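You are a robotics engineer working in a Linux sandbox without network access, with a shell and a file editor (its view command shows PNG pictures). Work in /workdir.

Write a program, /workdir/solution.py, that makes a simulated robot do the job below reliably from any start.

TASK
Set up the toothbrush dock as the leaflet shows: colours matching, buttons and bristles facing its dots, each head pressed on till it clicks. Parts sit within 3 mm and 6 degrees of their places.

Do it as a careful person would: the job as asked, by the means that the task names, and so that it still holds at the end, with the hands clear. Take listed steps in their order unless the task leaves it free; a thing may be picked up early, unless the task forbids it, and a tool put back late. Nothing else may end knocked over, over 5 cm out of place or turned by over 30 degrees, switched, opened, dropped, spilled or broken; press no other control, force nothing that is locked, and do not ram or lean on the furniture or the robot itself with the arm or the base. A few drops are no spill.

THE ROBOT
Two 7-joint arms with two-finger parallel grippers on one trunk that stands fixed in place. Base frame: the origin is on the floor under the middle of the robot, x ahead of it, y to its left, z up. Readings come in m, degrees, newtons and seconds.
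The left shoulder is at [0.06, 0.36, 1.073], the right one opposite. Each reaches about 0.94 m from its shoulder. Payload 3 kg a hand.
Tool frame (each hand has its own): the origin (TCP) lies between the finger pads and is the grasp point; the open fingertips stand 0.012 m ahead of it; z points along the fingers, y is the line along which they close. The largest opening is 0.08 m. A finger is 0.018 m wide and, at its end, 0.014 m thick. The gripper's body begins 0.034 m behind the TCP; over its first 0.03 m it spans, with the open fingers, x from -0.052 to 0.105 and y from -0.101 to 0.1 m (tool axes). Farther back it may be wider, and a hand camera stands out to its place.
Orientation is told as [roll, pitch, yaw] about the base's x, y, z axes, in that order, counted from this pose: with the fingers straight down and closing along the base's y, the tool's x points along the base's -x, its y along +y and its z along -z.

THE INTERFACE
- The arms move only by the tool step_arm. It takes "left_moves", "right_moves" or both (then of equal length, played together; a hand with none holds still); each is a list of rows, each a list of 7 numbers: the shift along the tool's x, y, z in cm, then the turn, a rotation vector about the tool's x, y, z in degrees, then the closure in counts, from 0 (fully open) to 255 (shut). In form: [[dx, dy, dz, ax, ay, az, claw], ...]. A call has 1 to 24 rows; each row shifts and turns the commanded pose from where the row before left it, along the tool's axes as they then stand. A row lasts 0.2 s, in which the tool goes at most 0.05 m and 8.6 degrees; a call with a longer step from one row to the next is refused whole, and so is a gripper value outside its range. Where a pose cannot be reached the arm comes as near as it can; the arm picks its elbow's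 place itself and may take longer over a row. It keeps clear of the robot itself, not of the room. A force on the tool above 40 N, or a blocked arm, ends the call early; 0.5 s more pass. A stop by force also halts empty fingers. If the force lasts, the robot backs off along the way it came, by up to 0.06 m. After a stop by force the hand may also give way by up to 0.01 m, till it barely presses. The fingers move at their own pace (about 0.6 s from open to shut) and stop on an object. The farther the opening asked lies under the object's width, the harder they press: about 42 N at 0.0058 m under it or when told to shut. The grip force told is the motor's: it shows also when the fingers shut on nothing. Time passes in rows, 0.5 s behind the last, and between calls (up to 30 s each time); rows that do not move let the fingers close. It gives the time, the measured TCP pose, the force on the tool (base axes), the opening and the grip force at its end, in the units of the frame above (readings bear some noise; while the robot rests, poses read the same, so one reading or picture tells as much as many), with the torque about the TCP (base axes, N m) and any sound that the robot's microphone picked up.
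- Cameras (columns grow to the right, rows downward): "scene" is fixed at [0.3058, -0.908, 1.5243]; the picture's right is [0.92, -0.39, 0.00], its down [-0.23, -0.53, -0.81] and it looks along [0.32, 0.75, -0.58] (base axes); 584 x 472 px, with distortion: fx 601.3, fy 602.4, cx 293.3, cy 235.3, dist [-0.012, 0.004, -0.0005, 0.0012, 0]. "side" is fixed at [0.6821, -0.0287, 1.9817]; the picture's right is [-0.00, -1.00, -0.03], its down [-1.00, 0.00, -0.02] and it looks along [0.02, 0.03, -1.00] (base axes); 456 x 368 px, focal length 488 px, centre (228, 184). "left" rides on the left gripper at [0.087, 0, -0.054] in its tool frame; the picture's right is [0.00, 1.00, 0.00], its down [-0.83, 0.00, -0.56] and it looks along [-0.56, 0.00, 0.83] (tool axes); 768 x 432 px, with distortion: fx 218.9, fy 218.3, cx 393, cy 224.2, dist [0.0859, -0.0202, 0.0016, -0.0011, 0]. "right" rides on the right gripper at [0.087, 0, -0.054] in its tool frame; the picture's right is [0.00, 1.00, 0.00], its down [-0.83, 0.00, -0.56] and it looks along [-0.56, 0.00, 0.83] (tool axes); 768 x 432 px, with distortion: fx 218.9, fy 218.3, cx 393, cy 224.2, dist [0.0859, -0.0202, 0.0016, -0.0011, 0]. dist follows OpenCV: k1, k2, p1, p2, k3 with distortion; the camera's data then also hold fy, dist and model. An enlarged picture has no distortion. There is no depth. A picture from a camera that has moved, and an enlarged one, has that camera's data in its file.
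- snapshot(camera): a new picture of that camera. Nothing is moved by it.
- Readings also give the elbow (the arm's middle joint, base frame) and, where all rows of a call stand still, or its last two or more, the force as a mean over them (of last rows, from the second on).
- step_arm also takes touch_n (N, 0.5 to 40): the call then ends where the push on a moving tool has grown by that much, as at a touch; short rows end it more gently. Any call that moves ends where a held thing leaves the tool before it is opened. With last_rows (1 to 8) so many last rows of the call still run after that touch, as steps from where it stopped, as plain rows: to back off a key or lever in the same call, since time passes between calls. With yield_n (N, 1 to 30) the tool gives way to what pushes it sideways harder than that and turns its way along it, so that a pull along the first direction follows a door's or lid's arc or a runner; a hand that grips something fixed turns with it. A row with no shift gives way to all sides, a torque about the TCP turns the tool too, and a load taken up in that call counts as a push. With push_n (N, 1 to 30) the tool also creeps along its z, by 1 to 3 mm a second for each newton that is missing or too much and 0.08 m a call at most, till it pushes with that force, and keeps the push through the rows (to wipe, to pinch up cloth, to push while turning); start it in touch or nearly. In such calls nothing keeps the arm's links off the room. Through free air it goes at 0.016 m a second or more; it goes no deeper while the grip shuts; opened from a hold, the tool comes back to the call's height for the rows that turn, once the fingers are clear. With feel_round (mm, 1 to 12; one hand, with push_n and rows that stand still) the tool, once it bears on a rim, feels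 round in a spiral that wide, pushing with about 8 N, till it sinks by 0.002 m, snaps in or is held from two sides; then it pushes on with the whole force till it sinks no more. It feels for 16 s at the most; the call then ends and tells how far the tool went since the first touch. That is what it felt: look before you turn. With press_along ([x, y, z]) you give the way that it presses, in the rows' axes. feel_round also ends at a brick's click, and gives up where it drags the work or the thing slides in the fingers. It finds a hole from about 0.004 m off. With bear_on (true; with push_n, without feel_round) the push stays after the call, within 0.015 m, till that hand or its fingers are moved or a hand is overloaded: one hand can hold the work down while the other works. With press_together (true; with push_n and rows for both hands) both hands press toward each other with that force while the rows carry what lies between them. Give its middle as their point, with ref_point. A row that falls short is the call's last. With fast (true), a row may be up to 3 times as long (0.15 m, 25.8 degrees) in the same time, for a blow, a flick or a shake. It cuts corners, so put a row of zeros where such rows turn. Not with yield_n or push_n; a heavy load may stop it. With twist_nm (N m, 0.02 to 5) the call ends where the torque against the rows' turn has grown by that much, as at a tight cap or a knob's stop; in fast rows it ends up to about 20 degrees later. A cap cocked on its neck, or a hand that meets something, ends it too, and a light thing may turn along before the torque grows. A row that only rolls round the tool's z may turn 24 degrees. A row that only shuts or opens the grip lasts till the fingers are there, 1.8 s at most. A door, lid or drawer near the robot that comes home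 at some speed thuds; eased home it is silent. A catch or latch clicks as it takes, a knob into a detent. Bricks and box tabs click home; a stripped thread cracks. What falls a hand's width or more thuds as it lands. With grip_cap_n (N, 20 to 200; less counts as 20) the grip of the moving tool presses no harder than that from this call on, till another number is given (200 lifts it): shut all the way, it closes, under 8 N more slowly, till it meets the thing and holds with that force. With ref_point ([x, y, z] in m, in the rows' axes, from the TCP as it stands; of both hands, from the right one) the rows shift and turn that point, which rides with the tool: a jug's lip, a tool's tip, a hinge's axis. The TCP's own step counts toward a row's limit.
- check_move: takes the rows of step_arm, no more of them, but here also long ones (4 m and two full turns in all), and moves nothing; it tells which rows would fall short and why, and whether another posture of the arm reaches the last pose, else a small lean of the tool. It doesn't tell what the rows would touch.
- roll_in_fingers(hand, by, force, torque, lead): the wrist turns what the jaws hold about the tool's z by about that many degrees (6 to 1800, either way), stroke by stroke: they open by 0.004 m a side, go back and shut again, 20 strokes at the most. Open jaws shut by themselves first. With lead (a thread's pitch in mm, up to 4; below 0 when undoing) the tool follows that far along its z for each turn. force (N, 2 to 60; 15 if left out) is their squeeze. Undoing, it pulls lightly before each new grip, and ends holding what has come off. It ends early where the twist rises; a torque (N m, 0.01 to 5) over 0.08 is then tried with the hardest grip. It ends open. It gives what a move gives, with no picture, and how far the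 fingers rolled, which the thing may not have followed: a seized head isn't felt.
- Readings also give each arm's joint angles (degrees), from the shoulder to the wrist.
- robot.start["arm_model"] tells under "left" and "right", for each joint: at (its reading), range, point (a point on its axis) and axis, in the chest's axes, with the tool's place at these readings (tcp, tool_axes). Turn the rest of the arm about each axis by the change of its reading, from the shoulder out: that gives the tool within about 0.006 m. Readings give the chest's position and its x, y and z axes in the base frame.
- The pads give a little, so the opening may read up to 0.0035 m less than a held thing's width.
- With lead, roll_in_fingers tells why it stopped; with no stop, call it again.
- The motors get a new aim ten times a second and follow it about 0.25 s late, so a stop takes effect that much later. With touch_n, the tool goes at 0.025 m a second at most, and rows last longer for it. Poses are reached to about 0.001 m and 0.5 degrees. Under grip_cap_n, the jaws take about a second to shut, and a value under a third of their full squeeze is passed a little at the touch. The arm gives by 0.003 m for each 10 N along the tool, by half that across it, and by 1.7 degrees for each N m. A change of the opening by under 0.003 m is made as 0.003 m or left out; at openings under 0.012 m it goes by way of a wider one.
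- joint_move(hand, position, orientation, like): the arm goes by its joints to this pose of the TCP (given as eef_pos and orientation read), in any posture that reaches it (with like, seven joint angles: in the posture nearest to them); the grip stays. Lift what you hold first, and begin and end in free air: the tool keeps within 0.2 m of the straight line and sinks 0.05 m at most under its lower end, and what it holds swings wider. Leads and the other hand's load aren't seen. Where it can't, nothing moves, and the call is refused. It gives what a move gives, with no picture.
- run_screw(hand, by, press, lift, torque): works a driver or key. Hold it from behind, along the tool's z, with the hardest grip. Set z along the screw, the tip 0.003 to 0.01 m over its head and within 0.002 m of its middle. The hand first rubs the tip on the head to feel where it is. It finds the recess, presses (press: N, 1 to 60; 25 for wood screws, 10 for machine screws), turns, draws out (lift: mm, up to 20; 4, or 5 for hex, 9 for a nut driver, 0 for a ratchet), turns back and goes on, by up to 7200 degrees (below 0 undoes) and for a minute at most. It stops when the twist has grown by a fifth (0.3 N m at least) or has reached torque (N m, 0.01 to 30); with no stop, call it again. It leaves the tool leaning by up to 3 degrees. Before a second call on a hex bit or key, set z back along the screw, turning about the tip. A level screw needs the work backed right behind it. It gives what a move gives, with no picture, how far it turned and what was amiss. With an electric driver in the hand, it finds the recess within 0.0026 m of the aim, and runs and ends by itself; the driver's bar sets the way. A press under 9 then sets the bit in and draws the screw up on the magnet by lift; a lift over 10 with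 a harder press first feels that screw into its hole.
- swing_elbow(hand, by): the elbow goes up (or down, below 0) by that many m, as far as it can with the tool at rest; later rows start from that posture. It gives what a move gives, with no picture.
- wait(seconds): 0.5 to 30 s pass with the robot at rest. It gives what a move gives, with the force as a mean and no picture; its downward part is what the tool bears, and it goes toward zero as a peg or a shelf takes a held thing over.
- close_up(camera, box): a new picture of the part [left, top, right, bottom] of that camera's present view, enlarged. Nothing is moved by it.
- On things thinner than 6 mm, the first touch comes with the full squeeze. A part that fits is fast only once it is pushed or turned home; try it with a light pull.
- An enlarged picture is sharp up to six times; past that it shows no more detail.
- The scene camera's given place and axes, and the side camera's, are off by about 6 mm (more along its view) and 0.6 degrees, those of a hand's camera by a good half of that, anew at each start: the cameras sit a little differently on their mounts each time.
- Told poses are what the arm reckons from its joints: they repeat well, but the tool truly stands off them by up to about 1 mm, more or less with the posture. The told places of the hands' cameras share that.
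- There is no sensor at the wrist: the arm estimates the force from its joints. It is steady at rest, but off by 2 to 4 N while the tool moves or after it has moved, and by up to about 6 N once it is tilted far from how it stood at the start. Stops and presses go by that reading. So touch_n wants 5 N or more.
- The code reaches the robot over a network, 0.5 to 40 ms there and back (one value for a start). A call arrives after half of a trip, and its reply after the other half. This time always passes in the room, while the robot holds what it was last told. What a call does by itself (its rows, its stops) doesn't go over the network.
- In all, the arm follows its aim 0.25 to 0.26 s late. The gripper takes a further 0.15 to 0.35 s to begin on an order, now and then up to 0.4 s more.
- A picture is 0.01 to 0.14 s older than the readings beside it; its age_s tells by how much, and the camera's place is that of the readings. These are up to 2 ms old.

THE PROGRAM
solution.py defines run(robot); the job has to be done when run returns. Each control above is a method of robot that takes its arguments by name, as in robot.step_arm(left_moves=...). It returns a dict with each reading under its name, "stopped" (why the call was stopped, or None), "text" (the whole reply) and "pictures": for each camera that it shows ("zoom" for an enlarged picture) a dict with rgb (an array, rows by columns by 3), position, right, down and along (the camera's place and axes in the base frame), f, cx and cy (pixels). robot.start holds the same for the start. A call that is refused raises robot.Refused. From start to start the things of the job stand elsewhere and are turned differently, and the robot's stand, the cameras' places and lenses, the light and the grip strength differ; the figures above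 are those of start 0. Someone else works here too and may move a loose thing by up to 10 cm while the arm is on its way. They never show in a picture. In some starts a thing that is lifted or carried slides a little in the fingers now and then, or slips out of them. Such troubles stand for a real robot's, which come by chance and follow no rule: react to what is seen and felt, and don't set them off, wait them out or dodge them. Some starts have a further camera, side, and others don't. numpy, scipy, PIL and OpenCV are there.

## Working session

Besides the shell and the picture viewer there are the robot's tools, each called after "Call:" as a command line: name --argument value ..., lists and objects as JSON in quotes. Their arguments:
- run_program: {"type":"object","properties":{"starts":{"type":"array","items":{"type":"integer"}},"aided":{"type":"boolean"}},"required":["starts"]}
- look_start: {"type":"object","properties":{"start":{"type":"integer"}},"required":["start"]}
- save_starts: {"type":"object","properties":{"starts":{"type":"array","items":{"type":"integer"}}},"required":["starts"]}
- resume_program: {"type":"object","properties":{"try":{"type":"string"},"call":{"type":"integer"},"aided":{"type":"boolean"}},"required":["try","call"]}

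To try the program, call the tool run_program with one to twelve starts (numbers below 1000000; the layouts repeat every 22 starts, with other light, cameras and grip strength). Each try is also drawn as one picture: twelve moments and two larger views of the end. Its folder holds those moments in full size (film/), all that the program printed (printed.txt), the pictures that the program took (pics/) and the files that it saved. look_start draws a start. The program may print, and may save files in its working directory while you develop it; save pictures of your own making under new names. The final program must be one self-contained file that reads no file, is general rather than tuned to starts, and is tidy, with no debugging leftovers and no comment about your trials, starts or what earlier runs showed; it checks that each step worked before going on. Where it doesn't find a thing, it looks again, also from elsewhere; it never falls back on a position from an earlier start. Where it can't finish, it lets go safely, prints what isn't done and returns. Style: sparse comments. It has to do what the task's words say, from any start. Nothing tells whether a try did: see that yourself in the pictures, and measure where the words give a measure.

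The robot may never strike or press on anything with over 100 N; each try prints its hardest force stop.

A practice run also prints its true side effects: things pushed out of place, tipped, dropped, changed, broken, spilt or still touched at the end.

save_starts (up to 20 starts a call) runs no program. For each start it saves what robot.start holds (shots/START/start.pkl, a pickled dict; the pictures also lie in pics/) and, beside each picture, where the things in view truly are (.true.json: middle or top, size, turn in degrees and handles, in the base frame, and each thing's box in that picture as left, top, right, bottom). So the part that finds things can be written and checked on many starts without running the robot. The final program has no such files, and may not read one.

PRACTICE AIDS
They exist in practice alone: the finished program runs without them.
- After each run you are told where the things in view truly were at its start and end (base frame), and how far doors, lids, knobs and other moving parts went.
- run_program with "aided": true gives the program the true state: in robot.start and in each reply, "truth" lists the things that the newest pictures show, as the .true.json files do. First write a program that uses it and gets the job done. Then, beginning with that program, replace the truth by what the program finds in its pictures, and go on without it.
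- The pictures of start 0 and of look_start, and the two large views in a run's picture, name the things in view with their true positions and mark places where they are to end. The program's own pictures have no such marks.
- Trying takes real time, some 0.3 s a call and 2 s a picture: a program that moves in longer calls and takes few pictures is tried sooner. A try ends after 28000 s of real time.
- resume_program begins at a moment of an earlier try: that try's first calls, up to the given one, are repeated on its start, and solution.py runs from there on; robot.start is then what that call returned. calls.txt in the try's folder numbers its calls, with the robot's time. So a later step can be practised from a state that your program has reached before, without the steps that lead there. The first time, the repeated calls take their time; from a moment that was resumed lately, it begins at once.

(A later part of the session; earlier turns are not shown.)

Call:
run_program --starts '[3003,3004,3005,3006,3007,3008,3009,3010,3011,3012,3013,3014]' --aided false

```text
start 3003: the program ran to its end; ended at 731 s after 387 calls; force stops 0; side effects: none; picture: runs/047_start3003/film.png
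truly, at the start (base frame, m): toothbrush dock middle [0.702, -0.111, 0.755], turned -38.0 degrees; blue toothbrush handle middle [0.737, 0.245, 0.82], turned -62.0 degrees; blue marker ring middle [0.696, -0.47, 0.75], turned 138.0 degrees; pink toothbrush handle middle [0.659, 0.13, 0.82], turned -127.0 degrees; pink marker ring middle [0.676, -0.532, 0.744], turned -111.0 degrees; green toothbrush handle middle [0.744, 0.135, 0.82], turned -77.0 degrees; green marker ring middle [0.654, -0.305, 0.75], turned -92.0 degrees; orange toothbrush handle middle [0.653, 0.24, 0.82], turned -37.0 degrees; orange marker ring middle [0.689, -0.414, 0.75], turned 109.0 degrees; sand timer middle [0.826, 0.196, 0.791], turned -87.0 degrees; brush head middle [0.772, -0.308, 0.792], turned -112.0 degrees; brush head middle [0.77, -0.357, 0.792], turned -77.0 degrees; brush head middle [0.769, -0.406, 0.792], turned -57.0 degrees; brush head middle [0.767, -0.452, 0.792], turned -102.0 degrees; handle tray middle [0.741, 0.19, 0.753], turned -87.0 degrees; brush head tray middle [0.711, -0.379, 0.753], turned -92.0 degrees
truly, at the end (base frame, m): toothbrush dock middle [0.67, -0.083, 0.755], turned 60.0 degrees; blue toothbrush handle middle [0.616, -0.163, 0.822], turned 60.0 degrees; blue marker ring middle [0.617, -0.164, 0.87], turned 168.0 degrees; pink toothbrush handle middle [0.64, -0.121, 0.822], turned 59.0 degrees; pink marker ring middle [0.64, -0.122, 0.87], turned -111.0 degrees; green toothbrush handle middle [0.664, -0.08, 0.822], turned 59.0 degrees; green marker ring middle [0.664, -0.08, 0.87], turned -69.0 degrees; orange toothbrush handle middle [0.688, -0.038, 0.822], turned 60.0 degrees; orange marker ring middle [0.689, -0.039, 0.87], turned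 141.0 degrees; sand timer middle [0.713, 0.003, 0.793], turned -136.0 degrees; brush head middle [0.69, -0.039, 0.917], turned 61.0 degrees; brush head middle [0.666, -0.081, 0.917], turned 61.0 degrees; brush head middle [0.642, -0.122, 0.918], turned 61.0 degrees; brush head middle [0.618, -0.164, 0.918], turned 61.0 degrees; brush head tray middle [0.711, -0.379, 0.753], turned -92.0 degrees
Trouble: the orange ring is not where it was.
The dock is set up.

start 3004: the program ran to its end; ended at 662 s after 380 calls; force stops 0; side effects: none; picture: runs/047_start3004/film.png
truly, at the start (base frame, m): toothbrush dock middle [0.742, 0.008, 0.755], turned -115.0 degrees; blue toothbrush handle middle [0.752, 0.395, 0.82], turned -60.0 degrees; blue marker ring middle [0.706, -0.286, 0.75], turned -169.0 degrees; pink toothbrush handle middle [0.677, 0.278, 0.82], turned -125.0 degrees; pink marker ring middle [0.766, -0.32, 0.75], turned 84.0 degrees; green toothbrush handle middle [0.761, 0.285, 0.82], turned -75.0 degrees; green marker ring middle [0.702, -0.221, 0.75], turned -89.0 degrees; orange toothbrush handle middle [0.667, 0.388, 0.82], turned -35.0 degrees; orange marker ring middle [0.652, -0.354, 0.75], turned 66.0 degrees; sand timer middle [0.842, 0.347, 0.791], turned -85.0 degrees; brush head middle [0.82, -0.218, 0.792], turned -109.0 degrees; brush head middle [0.821, -0.267, 0.792], turned -74.0 degrees; brush head middle [0.822, -0.316, 0.792], turned -54.0 degrees; brush head middle [0.823, -0.362, 0.792], turned -99.0 degrees; brush head tray middle [0.763, -0.292, 0.753], turned -89.0 degrees; handle tray middle [0.757, 0.34, 0.753], turned -85.0 degrees
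truly, at the end (base frame, m): toothbrush dock middle [0.678, 0.021, 0.755], turned 90.0 degrees; blue toothbrush handle middle [0.671, -0.075, 0.822], turned 90.0 degrees; blue marker ring middle [0.671, -0.075, 0.87], turned -148.0 degrees; pink toothbrush handle middle [0.671, -0.027, 0.822], turned 89.0 degrees; pink marker ring middle [0.671, -0.027, 0.87], turned 44.0 degrees; green toothbrush handle middle [0.671, 0.021, 0.822], turned 89.0 degrees; green marker ring middle [0.671, 0.021, 0.87], turned -38.0 degrees; orange toothbrush handle middle [0.672, 0.069, 0.822], turned 90.0 degrees; orange marker ring middle [0.672, 0.069, 0.87], turned 106.0 degrees; sand timer middle [0.671, 0.117, 0.793], turned -116.0 degrees; brush head middle [0.674, 0.069, 0.917], turned 90.0 degrees; brush head middle [0.673, 0.021, 0.917], turned 90.0 degrees; brush head middle [0.673, -0.027, 0.917], turned 91.0 degrees; brush head middle [0.673, -0.075, 0.917], turned 90.0 degrees
The dock is set up.

start 3005: the program ran to its end; ended at 651 s after 371 calls; force stops 0; side effects: none; picture: runs/047_start3005/film.png
truly, at the start (base frame, m): toothbrush dock middle [0.759, -0.123, 0.755], turned -167.0 degrees; blue toothbrush handle middle [0.739, 0.237, 0.82], turned -48.0 degrees; blue marker ring middle [0.653, -0.376, 0.75], turned 1.0 degrees; pink toothbrush handle middle [0.69, 0.107, 0.82], turned -113.0 degrees; pink marker ring middle [0.65, -0.472, 0.75], turned 167.0 degrees; green toothbrush handle middle [0.772, 0.132, 0.82], turned -63.0 degrees; green marker ring middle [0.705, -0.318, 0.75], turned -90.0 degrees; orange toothbrush handle middle [0.658, 0.212, 0.82], turned -23.0 degrees; orange marker ring middle [0.706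, -0.531, 0.744], turned -158.0 degrees; sand timer middle [0.837, 0.209, 0.791], turned -73.0 degrees; brush head middle [0.823, -0.318, 0.792], turned -110.0 degrees; brush head middle [0.823, -0.367, 0.792], turned -75.0 degrees; brush head middle [0.823, -0.415, 0.792], turned -55.0 degrees; brush head middle [0.823, -0.462, 0.792], turned -100.0 degrees; handle tray middle [0.755, 0.184, 0.753], turned -73.0 degrees; brush head tray middle [0.765, -0.39, 0.753], turned -90.0 degrees
truly, at the end (base frame, m): toothbrush dock middle [0.69, -0.093, 0.755], turned 60.0 degrees; blue toothbrush handle middle [0.636, -0.173, 0.822], turned 59.0 degrees; blue marker ring middle [0.635, -0.173, 0.87], turned 30.0 degrees; pink toothbrush handle middle [0.66, -0.131, 0.822], turned 59.0 degrees; pink marker ring middle [0.66, -0.131, 0.87], turned -162.0 degrees; green toothbrush handle middle [0.685, -0.091, 0.822], turned 59.0 degrees; green marker ring middle [0.684, -0.09, 0.87], turned -61.0 degrees; orange toothbrush handle middle [0.709, -0.049, 0.822], turned 60.0 degrees; orange marker ring middle [0.708, -0.048, 0.87], turned -137.0 degrees; sand timer middle [0.733, -0.007, 0.793], turned -124.0 degrees; brush head middle [0.71, -0.049, 0.917], turned 60.0 degrees; brush head middle [0.686, -0.092, 0.919], turned 60.0 degrees; brush head middle [0.662, -0.132, 0.917], turned 60.0 degrees; brush head middle [0.638, -0.174, 0.917], turned 60.0 degrees
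The dock is set up.

start 3006: the program ran to its end; ended at 664 s after 374 calls; force stops 0; side effects: none; picture: runs/047_start3006/film.png
truly, at the start (base frame, m): toothbrush dock middle [0.722, -0.098, 0.755], turned -46.0 degrees; blue toothbrush handle middle [0.75, 0.272, 0.82], turned -63.0 degrees; blue marker ring middle [0.655, -0.383, 0.75], turned 175.0 degrees; pink toothbrush handle middle [0.669, 0.16, 0.82], turned -128.0 degrees; pink marker ring middle [0.754, -0.529, 0.744], turned 74.0 degrees; green toothbrush handle middle [0.753, 0.162, 0.82], turned -78.0 degrees; green marker ring middle [0.687, -0.296, 0.75], turned -96.0 degrees; orange toothbrush handle middle [0.665, 0.27, 0.82], turned -38.0 degrees; orange marker ring middle [0.647, -0.448, 0.75], turned 146.0 degrees; sand timer middle [0.837, 0.22, 0.791], turned -88.0 degrees; brush head middle [0.805, -0.307, 0.792], turned -116.0 degrees; brush head middle [0.8, -0.356, 0.792], turned -81.0 degrees; brush head middle [0.795, -0.404, 0.792], turned -61.0 degrees; brush head middle [0.79, -0.45, 0.792], turned -106.0 degrees; brush head tray middle [0.74, -0.373, 0.753], turned -96.0 degrees
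truly, at the end (base frame, m): toothbrush dock middle [0.699, -0.053, 0.755], turned 60.0 degrees; blue toothbrush handle middle [0.645, -0.133, 0.822], turned 59.0 degrees; blue marker ring middle [0.645, -0.134, 0.87], turned -156.0 degrees; pink toothbrush handle middle [0.669, -0.092, 0.822], turned 59.0 degrees; pink marker ring middle [0.67, -0.092, 0.87], turned 144.0 degrees; green toothbrush handle middle [0.694, -0.05, 0.822], turned 59.0 degrees; green marker ring middle [0.693, -0.05, 0.87], turned -106.0 degrees; orange toothbrush handle middle [0.718, -0.009, 0.822], turned 59.0 degrees; orange marker ring middle [0.718, -0.008, 0.87], turned -175.0 degrees; sand timer middle [0.743, 0.033, 0.793], turned -139.0 degrees; brush head middle [0.719, -0.01, 0.917], turned 60.0 degrees; brush head middle [0.695, -0.051, 0.917], turned 62.0 degrees; brush head middle [0.671, -0.092, 0.917], turned 60.0 degrees; brush head middle [0.647, -0.134, 0.917], turned 61.0 degrees; brush head tray middle [0.74, -0.373, 0.753], turned -96.0 degrees
The dock is set up.

start 3007: the program ran to its end; ended at 721 s after 401 calls; force stops 0; side effects: none; picture: runs/047_start3007/film.png
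truly, at the start (base frame, m): toothbrush dock middle [0.749, 0.029, 0.755], turned 138.0 degrees; blue toothbrush handle middle [0.758, 0.36, 0.82], turned -60.0 degrees; blue marker ring middle [0.743, -0.419, 0.744], turned -135.0 degrees; pink toothbrush handle middle [0.683, 0.243, 0.82], turned -125.0 degrees; pink marker ring middle [0.663, -0.434, 0.744], turned -80.0 degrees; green toothbrush handle middle [0.768, 0.25, 0.82], turned -75.0 degrees; green marker ring middle [0.705, -0.218, 0.75], turned -90.0 degrees; orange toothbrush handle middle [0.673, 0.352, 0.82], turned -35.0 degrees; orange marker ring middle [0.645, -0.331, 0.75], turned 107.0 degrees; sand timer middle [0.847, 0.312, 0.791], turned -85.0 degrees; brush head middle [0.823, -0.218, 0.792], turned -110.0 degrees; brush head middle [0.823, -0.267, 0.792], turned -75.0 degrees; brush head middle [0.823, -0.315, 0.792], turned -55.0 degrees; brush head middle [0.823, -0.362, 0.792], turned -100.0 degrees; handle tray middle [0.763, 0.305, 0.753], turned -85.0 degrees
truly, at the end (base frame, m): toothbrush dock middle [0.671, 0.011, 0.755], turned 90.0 degrees; blue toothbrush handle middle [0.665, -0.086, 0.822], turned 90.0 degrees; blue marker ring middle [0.665, -0.086, 0.87], turned -98.0 degrees; pink toothbrush handle middle [0.665, -0.038, 0.822], turned 90.0 degrees; pink marker ring middle [0.665, -0.038, 0.87], turned -40.0 degrees; green toothbrush handle middle [0.664, 0.01, 0.822], turned 90.0 degrees; green marker ring middle [0.664, 0.011, 0.87], turned -70.0 degrees; orange toothbrush handle middle [0.664, 0.058, 0.822], turned 90.0 degrees; orange marker ring middle [0.664, 0.058, 0.87], turned 137.0 degrees; sand timer middle [0.664, 0.106, 0.793], turned -115.0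 degrees; brush head middle [0.666, 0.058, 0.917], turned 90.0 degrees; brush head middle [0.666, 0.01, 0.917], turned 90.0 degrees; brush head middle [0.667, -0.038, 0.918], turned 90.0 degrees; brush head middle [0.667, -0.086, 0.917], turned 90.0 degrees
Trouble: the blue ring was not gripped.
The dock is set up.

start 3008: the program ran to its end; ended at 674 s after 387 calls; force stops 0; side effects: none; picture: runs/047_start3008/film.png
truly, at the start (base frame, m): toothbrush dock middle [0.784, -0.007, 0.755], turned -18.0 degrees; blue toothbrush handle middle [0.775, 0.324, 0.82], turned -76.0 degrees; blue marker ring middle [0.668, -0.321, 0.75], turned 55.0 degrees; pink toothbrush handle middle [0.671, 0.232, 0.82], turned -141.0 degrees; pink marker ring middle [0.751, -0.31, 0.75], turned -43.0 degrees; green toothbrush handle middle [0.754, 0.216, 0.82], turned -91.0 degrees; green marker ring middle [0.704, -0.219, 0.75], turned -87.0 degrees; orange toothbrush handle middle [0.692, 0.34, 0.82], turned -51.0 degrees; orange marker ring middle [0.776, -0.256, 0.75], turned 91.0 degrees; sand timer middle [0.848, 0.253, 0.791], turned -101.0 degrees; brush head middle [0.822, -0.211, 0.792], turned -107.0 degrees; brush head middle [0.825, -0.26, 0.792], turned -72.0 degrees; brush head middle [0.828, -0.309, 0.792], turned -52.0 degrees; brush head middle [0.83, -0.355, 0.792], turned -97.0 degrees; handle tray middle [0.765, 0.27, 0.753], turned -101.0 degrees; brush head tray middle [0.768, -0.287, 0.753], turned -87.0 degrees
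truly, at the end (base frame, m): toothbrush dock middle [0.671, -0.001, 0.755], turned 90.0 degrees; blue toothbrush handle middle [0.666, -0.097, 0.822], turned 90.0 degrees; blue marker ring middle [0.665, -0.097, 0.87], turned 76.0 degrees; pink toothbrush handle middle [0.665, -0.049, 0.822], turned 89.0 degrees; pink marker ring middle [0.666, -0.049, 0.87], turned -2.0 degrees; green toothbrush handle middle [0.666, -0.001, 0.822], turned 89.0 degrees; green marker ring middle [0.666, -0.001, 0.87], turned -68.0 degrees; orange toothbrush handle middle [0.665, 0.047, 0.822], turned 90.0 degrees; orange marker ring middle [0.665, 0.047, 0.87], turned 113.0 degrees; sand timer middle [0.665, 0.094, 0.793], turned -131.0 degrees; brush head middle [0.667, 0.047, 0.917], turned 90.0 degrees; brush head middle [0.668, -0.001, 0.917], turned 90.0 degrees; brush head middle [0.667, -0.049, 0.919], turned 90.0 degrees; brush head middle [0.668, -0.097, 0.918], turned 90.0 degrees
The dock is set up.

start 3009: the program ran to its end; ended at 656 s after 368 calls; force stops 0; side effects: none; picture: runs/047_start3009/film.png
truly, at the start (base frame, m): toothbrush dock middle [0.68, -0.132, 0.755], turned 108.0 degrees; blue toothbrush handle middle [0.786, 0.197, 0.82], turned -62.0 degrees; blue marker ring middle [0.717, -0.41, 0.75], turned 31.0 degrees; pink toothbrush handle middle [0.708, 0.082, 0.82], turned -127.0 degrees; pink marker ring middle [0.736, -0.49, 0.75], turned 141.0 degrees; green toothbrush handle middle [0.793, 0.087, 0.82], turned -77.0 degrees; green marker ring middle [0.68, -0.373, 0.75], turned -88.0 degrees; orange toothbrush handle middle [0.701, 0.192, 0.82], turned -37.0 degrees; orange marker ring middle [0.651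, -0.538, 0.75], turned 35.0 degrees; sand timer middle [0.874, 0.147, 0.791], turned -87.0 degrees; brush head middle [0.798, -0.367, 0.792], turned -108.0 degrees; brush head middle [0.8, -0.416, 0.792], turned -73.0 degrees; brush head middle [0.802, -0.465, 0.792], turned -53.0 degrees; brush head middle [0.804, -0.512, 0.792], turned -98.0 degrees; handle tray middle [0.789, 0.142, 0.753], turned -87.0 degrees; brush head tray middle [0.743, -0.442, 0.753], turned -88.0 degrees
truly, at the end (base frame, m): toothbrush dock middle [0.689, -0.114, 0.755], turned 45.0 degrees; blue toothbrush handle middle [0.617, -0.178, 0.822], turned 44.0 degrees; blue marker ring middle [0.617, -0.179, 0.87], turned 55.0 degrees; pink toothbrush handle middle [0.651, -0.144, 0.822], turned 46.0 degrees; pink marker ring middle [0.651, -0.144, 0.87], turned 176.0 degrees; green toothbrush handle middle [0.685, -0.11, 0.822], turned 45.0 degrees; green marker ring middle [0.685, -0.11, 0.87], turned -63.0 degrees; orange toothbrush handle middle [0.719, -0.076, 0.822], turned 47.0 degrees; orange marker ring middle [0.719, -0.076, 0.87], turned 121.0 degrees; sand timer middle [0.752, -0.042, 0.793], turned -161.0 degrees; brush head middle [0.72, -0.077, 0.917], turned 46.0 degrees; brush head middle [0.686, -0.111, 0.917], turned 45.0 degrees; brush head middle [0.652, -0.145, 0.917], turned 45.0 degrees; brush head middle [0.619, -0.18, 0.918], turned 45.0 degrees; brush head tray middle [0.743, -0.442, 0.753], turned -88.0 degrees
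The dock is set up.

start 3010: the program ran to its end; ended at 639 s after 367 calls; force stops 0; side effects: none; picture: runs/047_start3010/film.png
truly, at the start (base frame, m): toothbrush dock middle [0.682, -0.063, 0.755], turned -173.0 degrees; blue toothbrush handle middle [0.745, 0.35, 0.82], turned -61.0 degrees; blue marker ring middle [0.727, -0.319, 0.75], turned -125.0 degrees; pink toothbrush handle middle [0.668, 0.235, 0.82], turned -126.0 degrees; pink marker ring middle [0.662, -0.364, 0.75], turned 138.0 degrees; green toothbrush handle middle [0.753, 0.24, 0.82], turned -76.0 degrees; green marker ring middle [0.664, -0.269, 0.75], turned -92.0 degrees; orange toothbrush handle middle [0.661, 0.345, 0.82], turned -36.0 degrees; orange marker ring middle [0.609, -0.34, 0.75], turned 77.0 degrees; sand timer middle [0.834, 0.301, 0.791], turned -86.0 degrees; brush head middle [0.783, -0.272, 0.792], turned -112.0 degrees; brush head middle [0.781, -0.321, 0.792], turned -77.0 degrees; brush head middle [0.78, -0.369, 0.792], turned -57.0 degrees; brush head middle [0.778, -0.416, 0.792], turned -102.0 degrees; brush head tray middle [0.722, -0.343, 0.753], turned -92.0 degrees; handle tray middle [0.749, 0.295, 0.753], turned -86.0 degrees
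truly, at the end (base frame, m): toothbrush dock middle [0.64, -0.01, 0.755], turned 90.0 degrees; blue toothbrush handle middle [0.634, -0.106, 0.822], turned 90.0 degrees; blue marker ring middle [0.634, -0.105, 0.87], turned -143.0 degrees; pink toothbrush handle middle [0.634, -0.059, 0.822], turned 89.0 degrees; pink marker ring middle [0.633, -0.059, 0.87], turned 168.0 degrees; green toothbrush handle middle [0.634, -0.011, 0.822], turned 89.0 degrees; green marker ring middle [0.633, -0.011, 0.87], turned -71.0 degrees; orange toothbrush handle middle [0.634, 0.038, 0.822], turned 90.0 degrees; orange marker ring middle [0.633, 0.037, 0.87], turned 117.0 degrees; sand timer middle [0.634, 0.085, 0.793], turned -117.0 degrees; brush head middle [0.635, 0.038, 0.917], turned 90.0 degrees; brush head middle [0.636, -0.011, 0.917], turned 90.0 degrees; brush head middle [0.636, -0.059, 0.918], turned 90.0 degrees; brush head middle [0.636, -0.106, 0.917], turned 90.0 degrees; brush head tray middle [0.722, -0.343, 0.753], turned -92.0 degrees
The dock is set up.

start 3011: the program ran to its end; ended at 670 s after 382 calls; force stops 0; side effects: none; picture: runs/047_start3011/film.png
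truly, at the start (base frame, m): toothbrush dock middle [0.741, 0.035, 0.755], turned -14.0 degrees; blue toothbrush handle middle [0.754, 0.39, 0.82], turned -60.0 degrees; blue marker ring middle [0.747, -0.393, 0.75], turned 57.0 degrees; pink toothbrush handle middle [0.679, 0.273, 0.82], turned -125.0 degrees; pink marker ring middle [0.853, -0.371, 0.75], turned -158.0 degrees; green toothbrush handle middle [0.764, 0.281, 0.82], turned -75.0 degrees; green marker ring middle [0.692, -0.224, 0.75], turned -88.0 degrees; orange toothbrush handle middle [0.669, 0.383, 0.82], turned -35.0 degrees; orange marker ring middle [0.732, -0.336, 0.75], turned 18.0 degrees; sand timer middle [0.844, 0.343, 0.791], turned -85.0 degrees; brush head middle [0.81, -0.219, 0.792], turned -108.0 degrees; brush head middle [0.812, -0.268, 0.792], turned -73.0 degrees; brush head middle [0.814, -0.316, 0.792], turned -53.0 degrees; brush head middle [0.815, -0.363, 0.792], turned -98.0 degrees; brush head tray middle [0.754, -0.294, 0.753], turned -88.0 degrees; handle tray middle [0.759, 0.335, 0.753], turned -85.0 degrees
truly, at the end (base frame, m): toothbrush dock middle [0.68, 0.019, 0.755], turned 90.0 degrees; blue toothbrush handle middle [0.673, -0.077, 0.822], turned 91.0 degrees; blue marker ring middle [0.673, -0.077, 0.87], turned 87.0 degrees; pink toothbrush handle middle [0.673, -0.029, 0.822], turned 89.0 degrees; pink marker ring middle [0.672, -0.03, 0.87], turned -129.0 degrees; green toothbrush handle middle [0.673, 0.018, 0.822], turned 89.0 degrees; green marker ring middle [0.674, 0.018, 0.87], turned -68.0 degrees; orange toothbrush handle middle [0.673, 0.067, 0.822], turned 89.0 degrees; orange marker ring middle [0.673, 0.067, 0.87], turned 47.0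 degrees; sand timer middle [0.673, 0.114, 0.793], turned -115.0 degrees; brush head middle [0.675, 0.067, 0.917], turned 90.0 degrees; brush head middle [0.675, -0.029, 0.917], turned 90.0 degrees; brush head middle [0.675, -0.077, 0.917], turned 90.0 degrees; brush head middle [0.675, 0.018, 0.917], turned 90.0 degrees
The dock is set up.

start 3012: the program ran to its end; ended at 714 s after 396 calls; force stops 0; side effects: none; picture: runs/047_start3012/film.png
truly, at the start (base frame, m): toothbrush dock middle [0.682, 0.064, 0.755], turned -137.0 degrees; blue toothbrush handle middle [0.727, 0.423, 0.82], turned -70.0 degrees; blue marker ring middle [0.654, -0.239, 0.75], turned 57.0 degrees; pink toothbrush handle middle [0.634, 0.32, 0.82], turned -135.0 degrees; pink marker ring middle [0.691, -0.285, 0.75], turned 0.0 degrees; green toothbrush handle middle [0.718, 0.313, 0.82], turned -85.0 degrees; green marker ring middle [0.646, -0.169, 0.75], turned -94.0 degrees; orange toothbrush handle middle [0.642, 0.43, 0.82], turned -45.0 degrees; orange marker ring middle [0.594, -0.251, 0.75], turned 3.0 degrees; sand timer middle [0.807, 0.362, 0.791], turned -95.0 degrees; brush head middle [0.764, -0.176, 0.792], turned -114.0 degrees; brush head middle [0.761, -0.225, 0.792], turned -79.0 degrees; brush head middle [0.758, -0.273, 0.792], turned -59.0 degrees; brush head middle [0.755, -0.32, 0.792], turned -104.0 degrees; brush head tray middle [0.702, -0.245, 0.753], turned -94.0 degrees; handle tray middle [0.723, 0.368, 0.753], turned -95.0 degrees
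truly, at the end (base frame, m): toothbrush dock middle [0.65, 0.05, 0.755], turned 90.0 degrees; blue toothbrush handle middle [0.643, -0.046, 0.822], turned 90.0 degrees; blue marker ring middle [0.643, -0.046, 0.87], turned 72.0 degrees; pink toothbrush handle middle [0.643, 0.002, 0.822], turned 89.0 degrees; pink marker ring middle [0.643, 0.002, 0.87], turned 62.0 degrees; green toothbrush handle middle [0.643, 0.05, 0.822], turned 89.0 degrees; green marker ring middle [0.643, 0.05, 0.87], turned -104.0 degrees; orange toothbrush handle middle [0.643, 0.098, 0.822], turned 90.0 degrees; orange marker ring middle [0.643, 0.098, 0.87], turned 48.0 degrees; sand timer middle [0.644, 0.145, 0.793], turned -124.0 degrees; brush head middle [0.645, 0.098, 0.917], turned 90.0 degrees; brush head middle [0.645, 0.05, 0.917], turned 90.0 degrees; brush head middle [0.645, 0.002, 0.917], turned 90.0 degrees; brush head middle [0.645, -0.046, 0.917], turned 90.0 degrees; handle tray middle [0.723, 0.368, 0.753], turned -95.0 degrees; brush head tray middle [0.702, -0.245, 0.753], turned -94.0 degrees
Trouble: the dock was not gripped.
The dock is set up.

start 3013: the program ran to its end; ended at 659 s after 372 calls; force stops 0; side effects: none; picture: runs/047_start3013/film.png
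truly, at the start (base frame, m): toothbrush dock middle [0.729, -0.15, 0.755], turned 169.0 degrees; blue toothbrush handle middle [0.721, 0.236, 0.82], turned -64.0 degrees; blue marker ring middle [0.599, -0.492, 0.75], turned 36.0 degrees; pink toothbrush handle middle [0.638, 0.124, 0.82], turned -129.0 degrees; pink marker ring middle [0.705, -0.411, 0.75], turned -173.0 degrees; green toothbrush handle middle [0.723, 0.126, 0.82], turned -79.0 degrees; green marker ring middle [0.644, -0.363, 0.75], turned -89.0 degrees; orange toothbrush handle middle [0.636, 0.234, 0.82], turned -39.0 degrees; orange marker ring middle [0.7, -0.479, 0.75], turned 11.0 degrees; sand timer middle [0.807, 0.182, 0.791], turned -89.0 degrees; brush head middle [0.762, -0.36, 0.792], turned -109.0 degrees; brush head middle [0.763, -0.409, 0.792], turned -74.0 degrees; brush head middle [0.764, -0.458, 0.792], turned -54.0 degrees; brush head middle [0.765, -0.504, 0.792], turned -99.0 degrees; brush head tray middle [0.705, -0.434, 0.753], turned -89.0 degrees; handle tray middle [0.722, 0.181, 0.753], turned -89.0 degrees
truly, at the end (base frame, m): toothbrush dock middle [0.659, -0.093, 0.755], turned 59.0 degrees; blue toothbrush handle middle [0.604, -0.173, 0.822], turned 59.0 degrees; blue marker ring middle [0.605, -0.173, 0.87], turned 64.0 degrees; pink toothbrush handle middle [0.63, -0.132, 0.822], turned 58.0 degrees; pink marker ring middle [0.63, -0.132, 0.87], turned -146.0 degrees; green toothbrush handle middle [0.654, -0.09, 0.822], turned 59.0 degrees; green marker ring middle [0.654, -0.09, 0.87], turned -55.0 degrees; orange toothbrush handle middle [0.678, -0.049, 0.822], turned 60.0 degrees; orange marker ring middle [0.677, -0.049, 0.87], turned 51.0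 degrees; sand timer middle [0.702, -0.007, 0.793], turned -139.0 degrees; brush head middle [0.679, -0.05, 0.917], turned 59.0 degrees; brush head middle [0.655, -0.091, 0.918], turned 59.0 degrees; brush head middle [0.631, -0.133, 0.917], turned 60.0 degrees; brush head middle [0.606, -0.174, 0.917], turned 60.0 degrees; brush head tray middle [0.705, -0.434, 0.753], turned -89.0 degrees
The dock is set up.

start 3014: the program ran to its end; ended at 722 s after 402 calls; force stops 0; side effects: none; picture: runs/047_start3014/film.png
truly, at the start (base frame, m): toothbrush dock middle [0.784, 0.01, 0.755], turned -137.0 degrees; blue toothbrush handle middle [0.793, 0.382, 0.82], turned -77.0 degrees; blue marker ring middle [0.724, -0.294, 0.75], turned 139.0 degrees; pink toothbrush handle middle [0.688, 0.292, 0.82], turned -142.0 degrees; pink marker ring middle [0.747, -0.434, 0.744], turned 116.0 degrees; green toothbrush handle middle [0.771, 0.275, 0.82], turned -92.0 degrees; green marker ring middle [0.705, -0.218, 0.75], turned -90.0 degrees; orange toothbrush handle middle [0.71, 0.399, 0.82], turned -52.0 degrees; orange marker ring middle [0.65, -0.355, 0.75], turned -144.0 degrees; sand timer middle [0.865, 0.312, 0.791], turned -102.0 degrees; brush head middle [0.823, -0.218, 0.792], turned -110.0 degrees; brush head middle [0.823, -0.267, 0.792], turned -75.0 degrees; brush head middle [0.823, -0.315, 0.792], turned -55.0 degrees; brush head middle [0.823, -0.362, 0.792], turned -100.0 degrees; brush head tray middle [0.765, -0.29, 0.753], turned -90.0 degrees; handle tray middle [0.782, 0.329, 0.753], turned -102.0 degrees
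truly, at the end (base frame, m): toothbrush dock middle [0.682, 0.021, 0.755], turned 90.0 degrees; blue toothbrush handle middle [0.677, -0.075, 0.822], turned 90.0 degrees; blue marker ring middle [0.677, -0.075, 0.87], turned -170.0 degrees; pink toothbrush handle middle [0.676, -0.027, 0.822], turned 90.0 degrees; pink marker ring middle [0.677, -0.027, 0.87], turned 164.0 degrees; green toothbrush handle middle [0.676, 0.021, 0.822], turned 90.0 degrees; green marker ring middle [0.676, 0.022, 0.87], turned -67.0 degrees; orange toothbrush handle middle [0.676, 0.069, 0.822], turned 90.0 degrees; orange marker ring middle [0.676, 0.069, 0.87], turned -101.0 degrees; sand timer middle [0.676, 0.117, 0.793], turned -131.0 degrees; brush head middle [0.678, 0.069, 0.917], turned 90.0 degrees; brush head middle [0.678, 0.021, 0.917], turned 90.0 degrees; brush head middle [0.678, -0.027, 0.917], turned 92.0 degrees; brush head middle [0.679, -0.075, 0.918], turned 90.0 degrees
Trouble: the pink ring was not gripped.
The dock is set up.
```

```bash
cd /workdir && cmp solution.py runs/047_start3014/solution.py && echo same && cp solution.py final_v3.py; grep -n "open(\|truth\|pickle\|imwrite\|dev harness" solution.py; awk 'length>120' solution.py | wc -l; python3 -m pyflakes solution.py 2>&1 | head; grep -n "#" solution.py | cut -c1-150; for r in runs/047_*; do echo $r $(cat $r/printed.txt | tr '\n' ' '); done; ls runs/047_start3012 runs/047_start3012/film; ls runs/047_start3012/pics | head -50
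```

```text
same
0
python3.13: No module named pyflakes
641:# Leans in degrees and heights over the floor in which a part may rest.
943:# Height of the grip on the part's axis, width there, and opening for the approach, in millimetres.
1038:    # Fingers that reach into the dock's holes tilt about the middle of their sunk length.
1043:            # The camera should see the button or the bristles.
1057:                # A thick part can be taken by the very fingertips, over a tray's wall.
1162:# Heights over the seat in millimetres: of the rim, of a free way in, and below which the part counts as in.
1166:# How much better a part has to fit elsewhere in the fingers to count as having slid.
1168:# The hands' x, y, heading and tilt for each round of looking over the table.
1186:        # A steep hand draws the elbow sideways fast, so it goes in short legs.
1327:                    # The walls of its holes set the dock square to the fingers.
1439:                # A touch on the rim tells the part's true height in the fingers.
1488:        # The dock may have slid, unseen, as far as the fingers reach into it.
1493:                # Either the spot is taken or the part hangs lower than it seemed.
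runs/047_start3003 Trouble: the orange ring is not where it was. The dock is set up.
runs/047_start3004 The dock is set up.
runs/047_start3005 The dock is set up.
runs/047_start3006 The dock is set up.
runs/047_start3007 Trouble: the blue ring was not gripped. The dock is set up.
runs/047_start3008 The dock is set up.
runs/047_start3009 The dock is set up.
runs/047_start3010 The dock is set up.
runs/047_start3011 The dock is set up.
runs/047_start3012 Trouble: the dock was not gripped. The dock is set up.
runs/047_start3013 The dock is set up.
runs/047_start3014 Trouble: the pink ring was not gripped. The dock is set up.
runs/047_start3012:
calls.txt
film
film.png
pics
printed.txt
solution.py

runs/047_start3012/film:
00_0s.png
01_30s.png
02_64s.png
03_109s.png
04_138s.png
05_202s.png
06_239s.png
07_305s.png
08_387s.png
09_477s.png
10_590s.png
11_714s.png
000_left.json
000_left.png
000_right.json
000_right.png
000_scene.json
000_scene.png
000_side.json
000_side.png
001_left.json
001_left.png
002_right.json
002_right.png
006_zoom.json
006_zoom.png
008_zoom.json
008_zoom.png
011_zoom.json
011_zoom.png
015_zoom.json
015_zoom.png
017_zoom.json
017_zoom.png
020_zoom.json
020_zoom.png
024_zoom.json
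024_zoom.png
026_zoom.json
026_zoom.png
031_zoom.json
031_zoom.png
035_zoom.json
035_zoom.png
041_zoom.json
041_zoom.png
043_zoom.json
043_zoom.png
048_zoom.json
048_zoom.png
052_zoom.json
052_zoom.png
056_zoom.json
056_zoom.png
067_zoom.json
067_zoom.png
070_zoom.json
070_zoom.png
072_zoom.json
072_zoom.png
076_zoom.json
076_zoom.png
```

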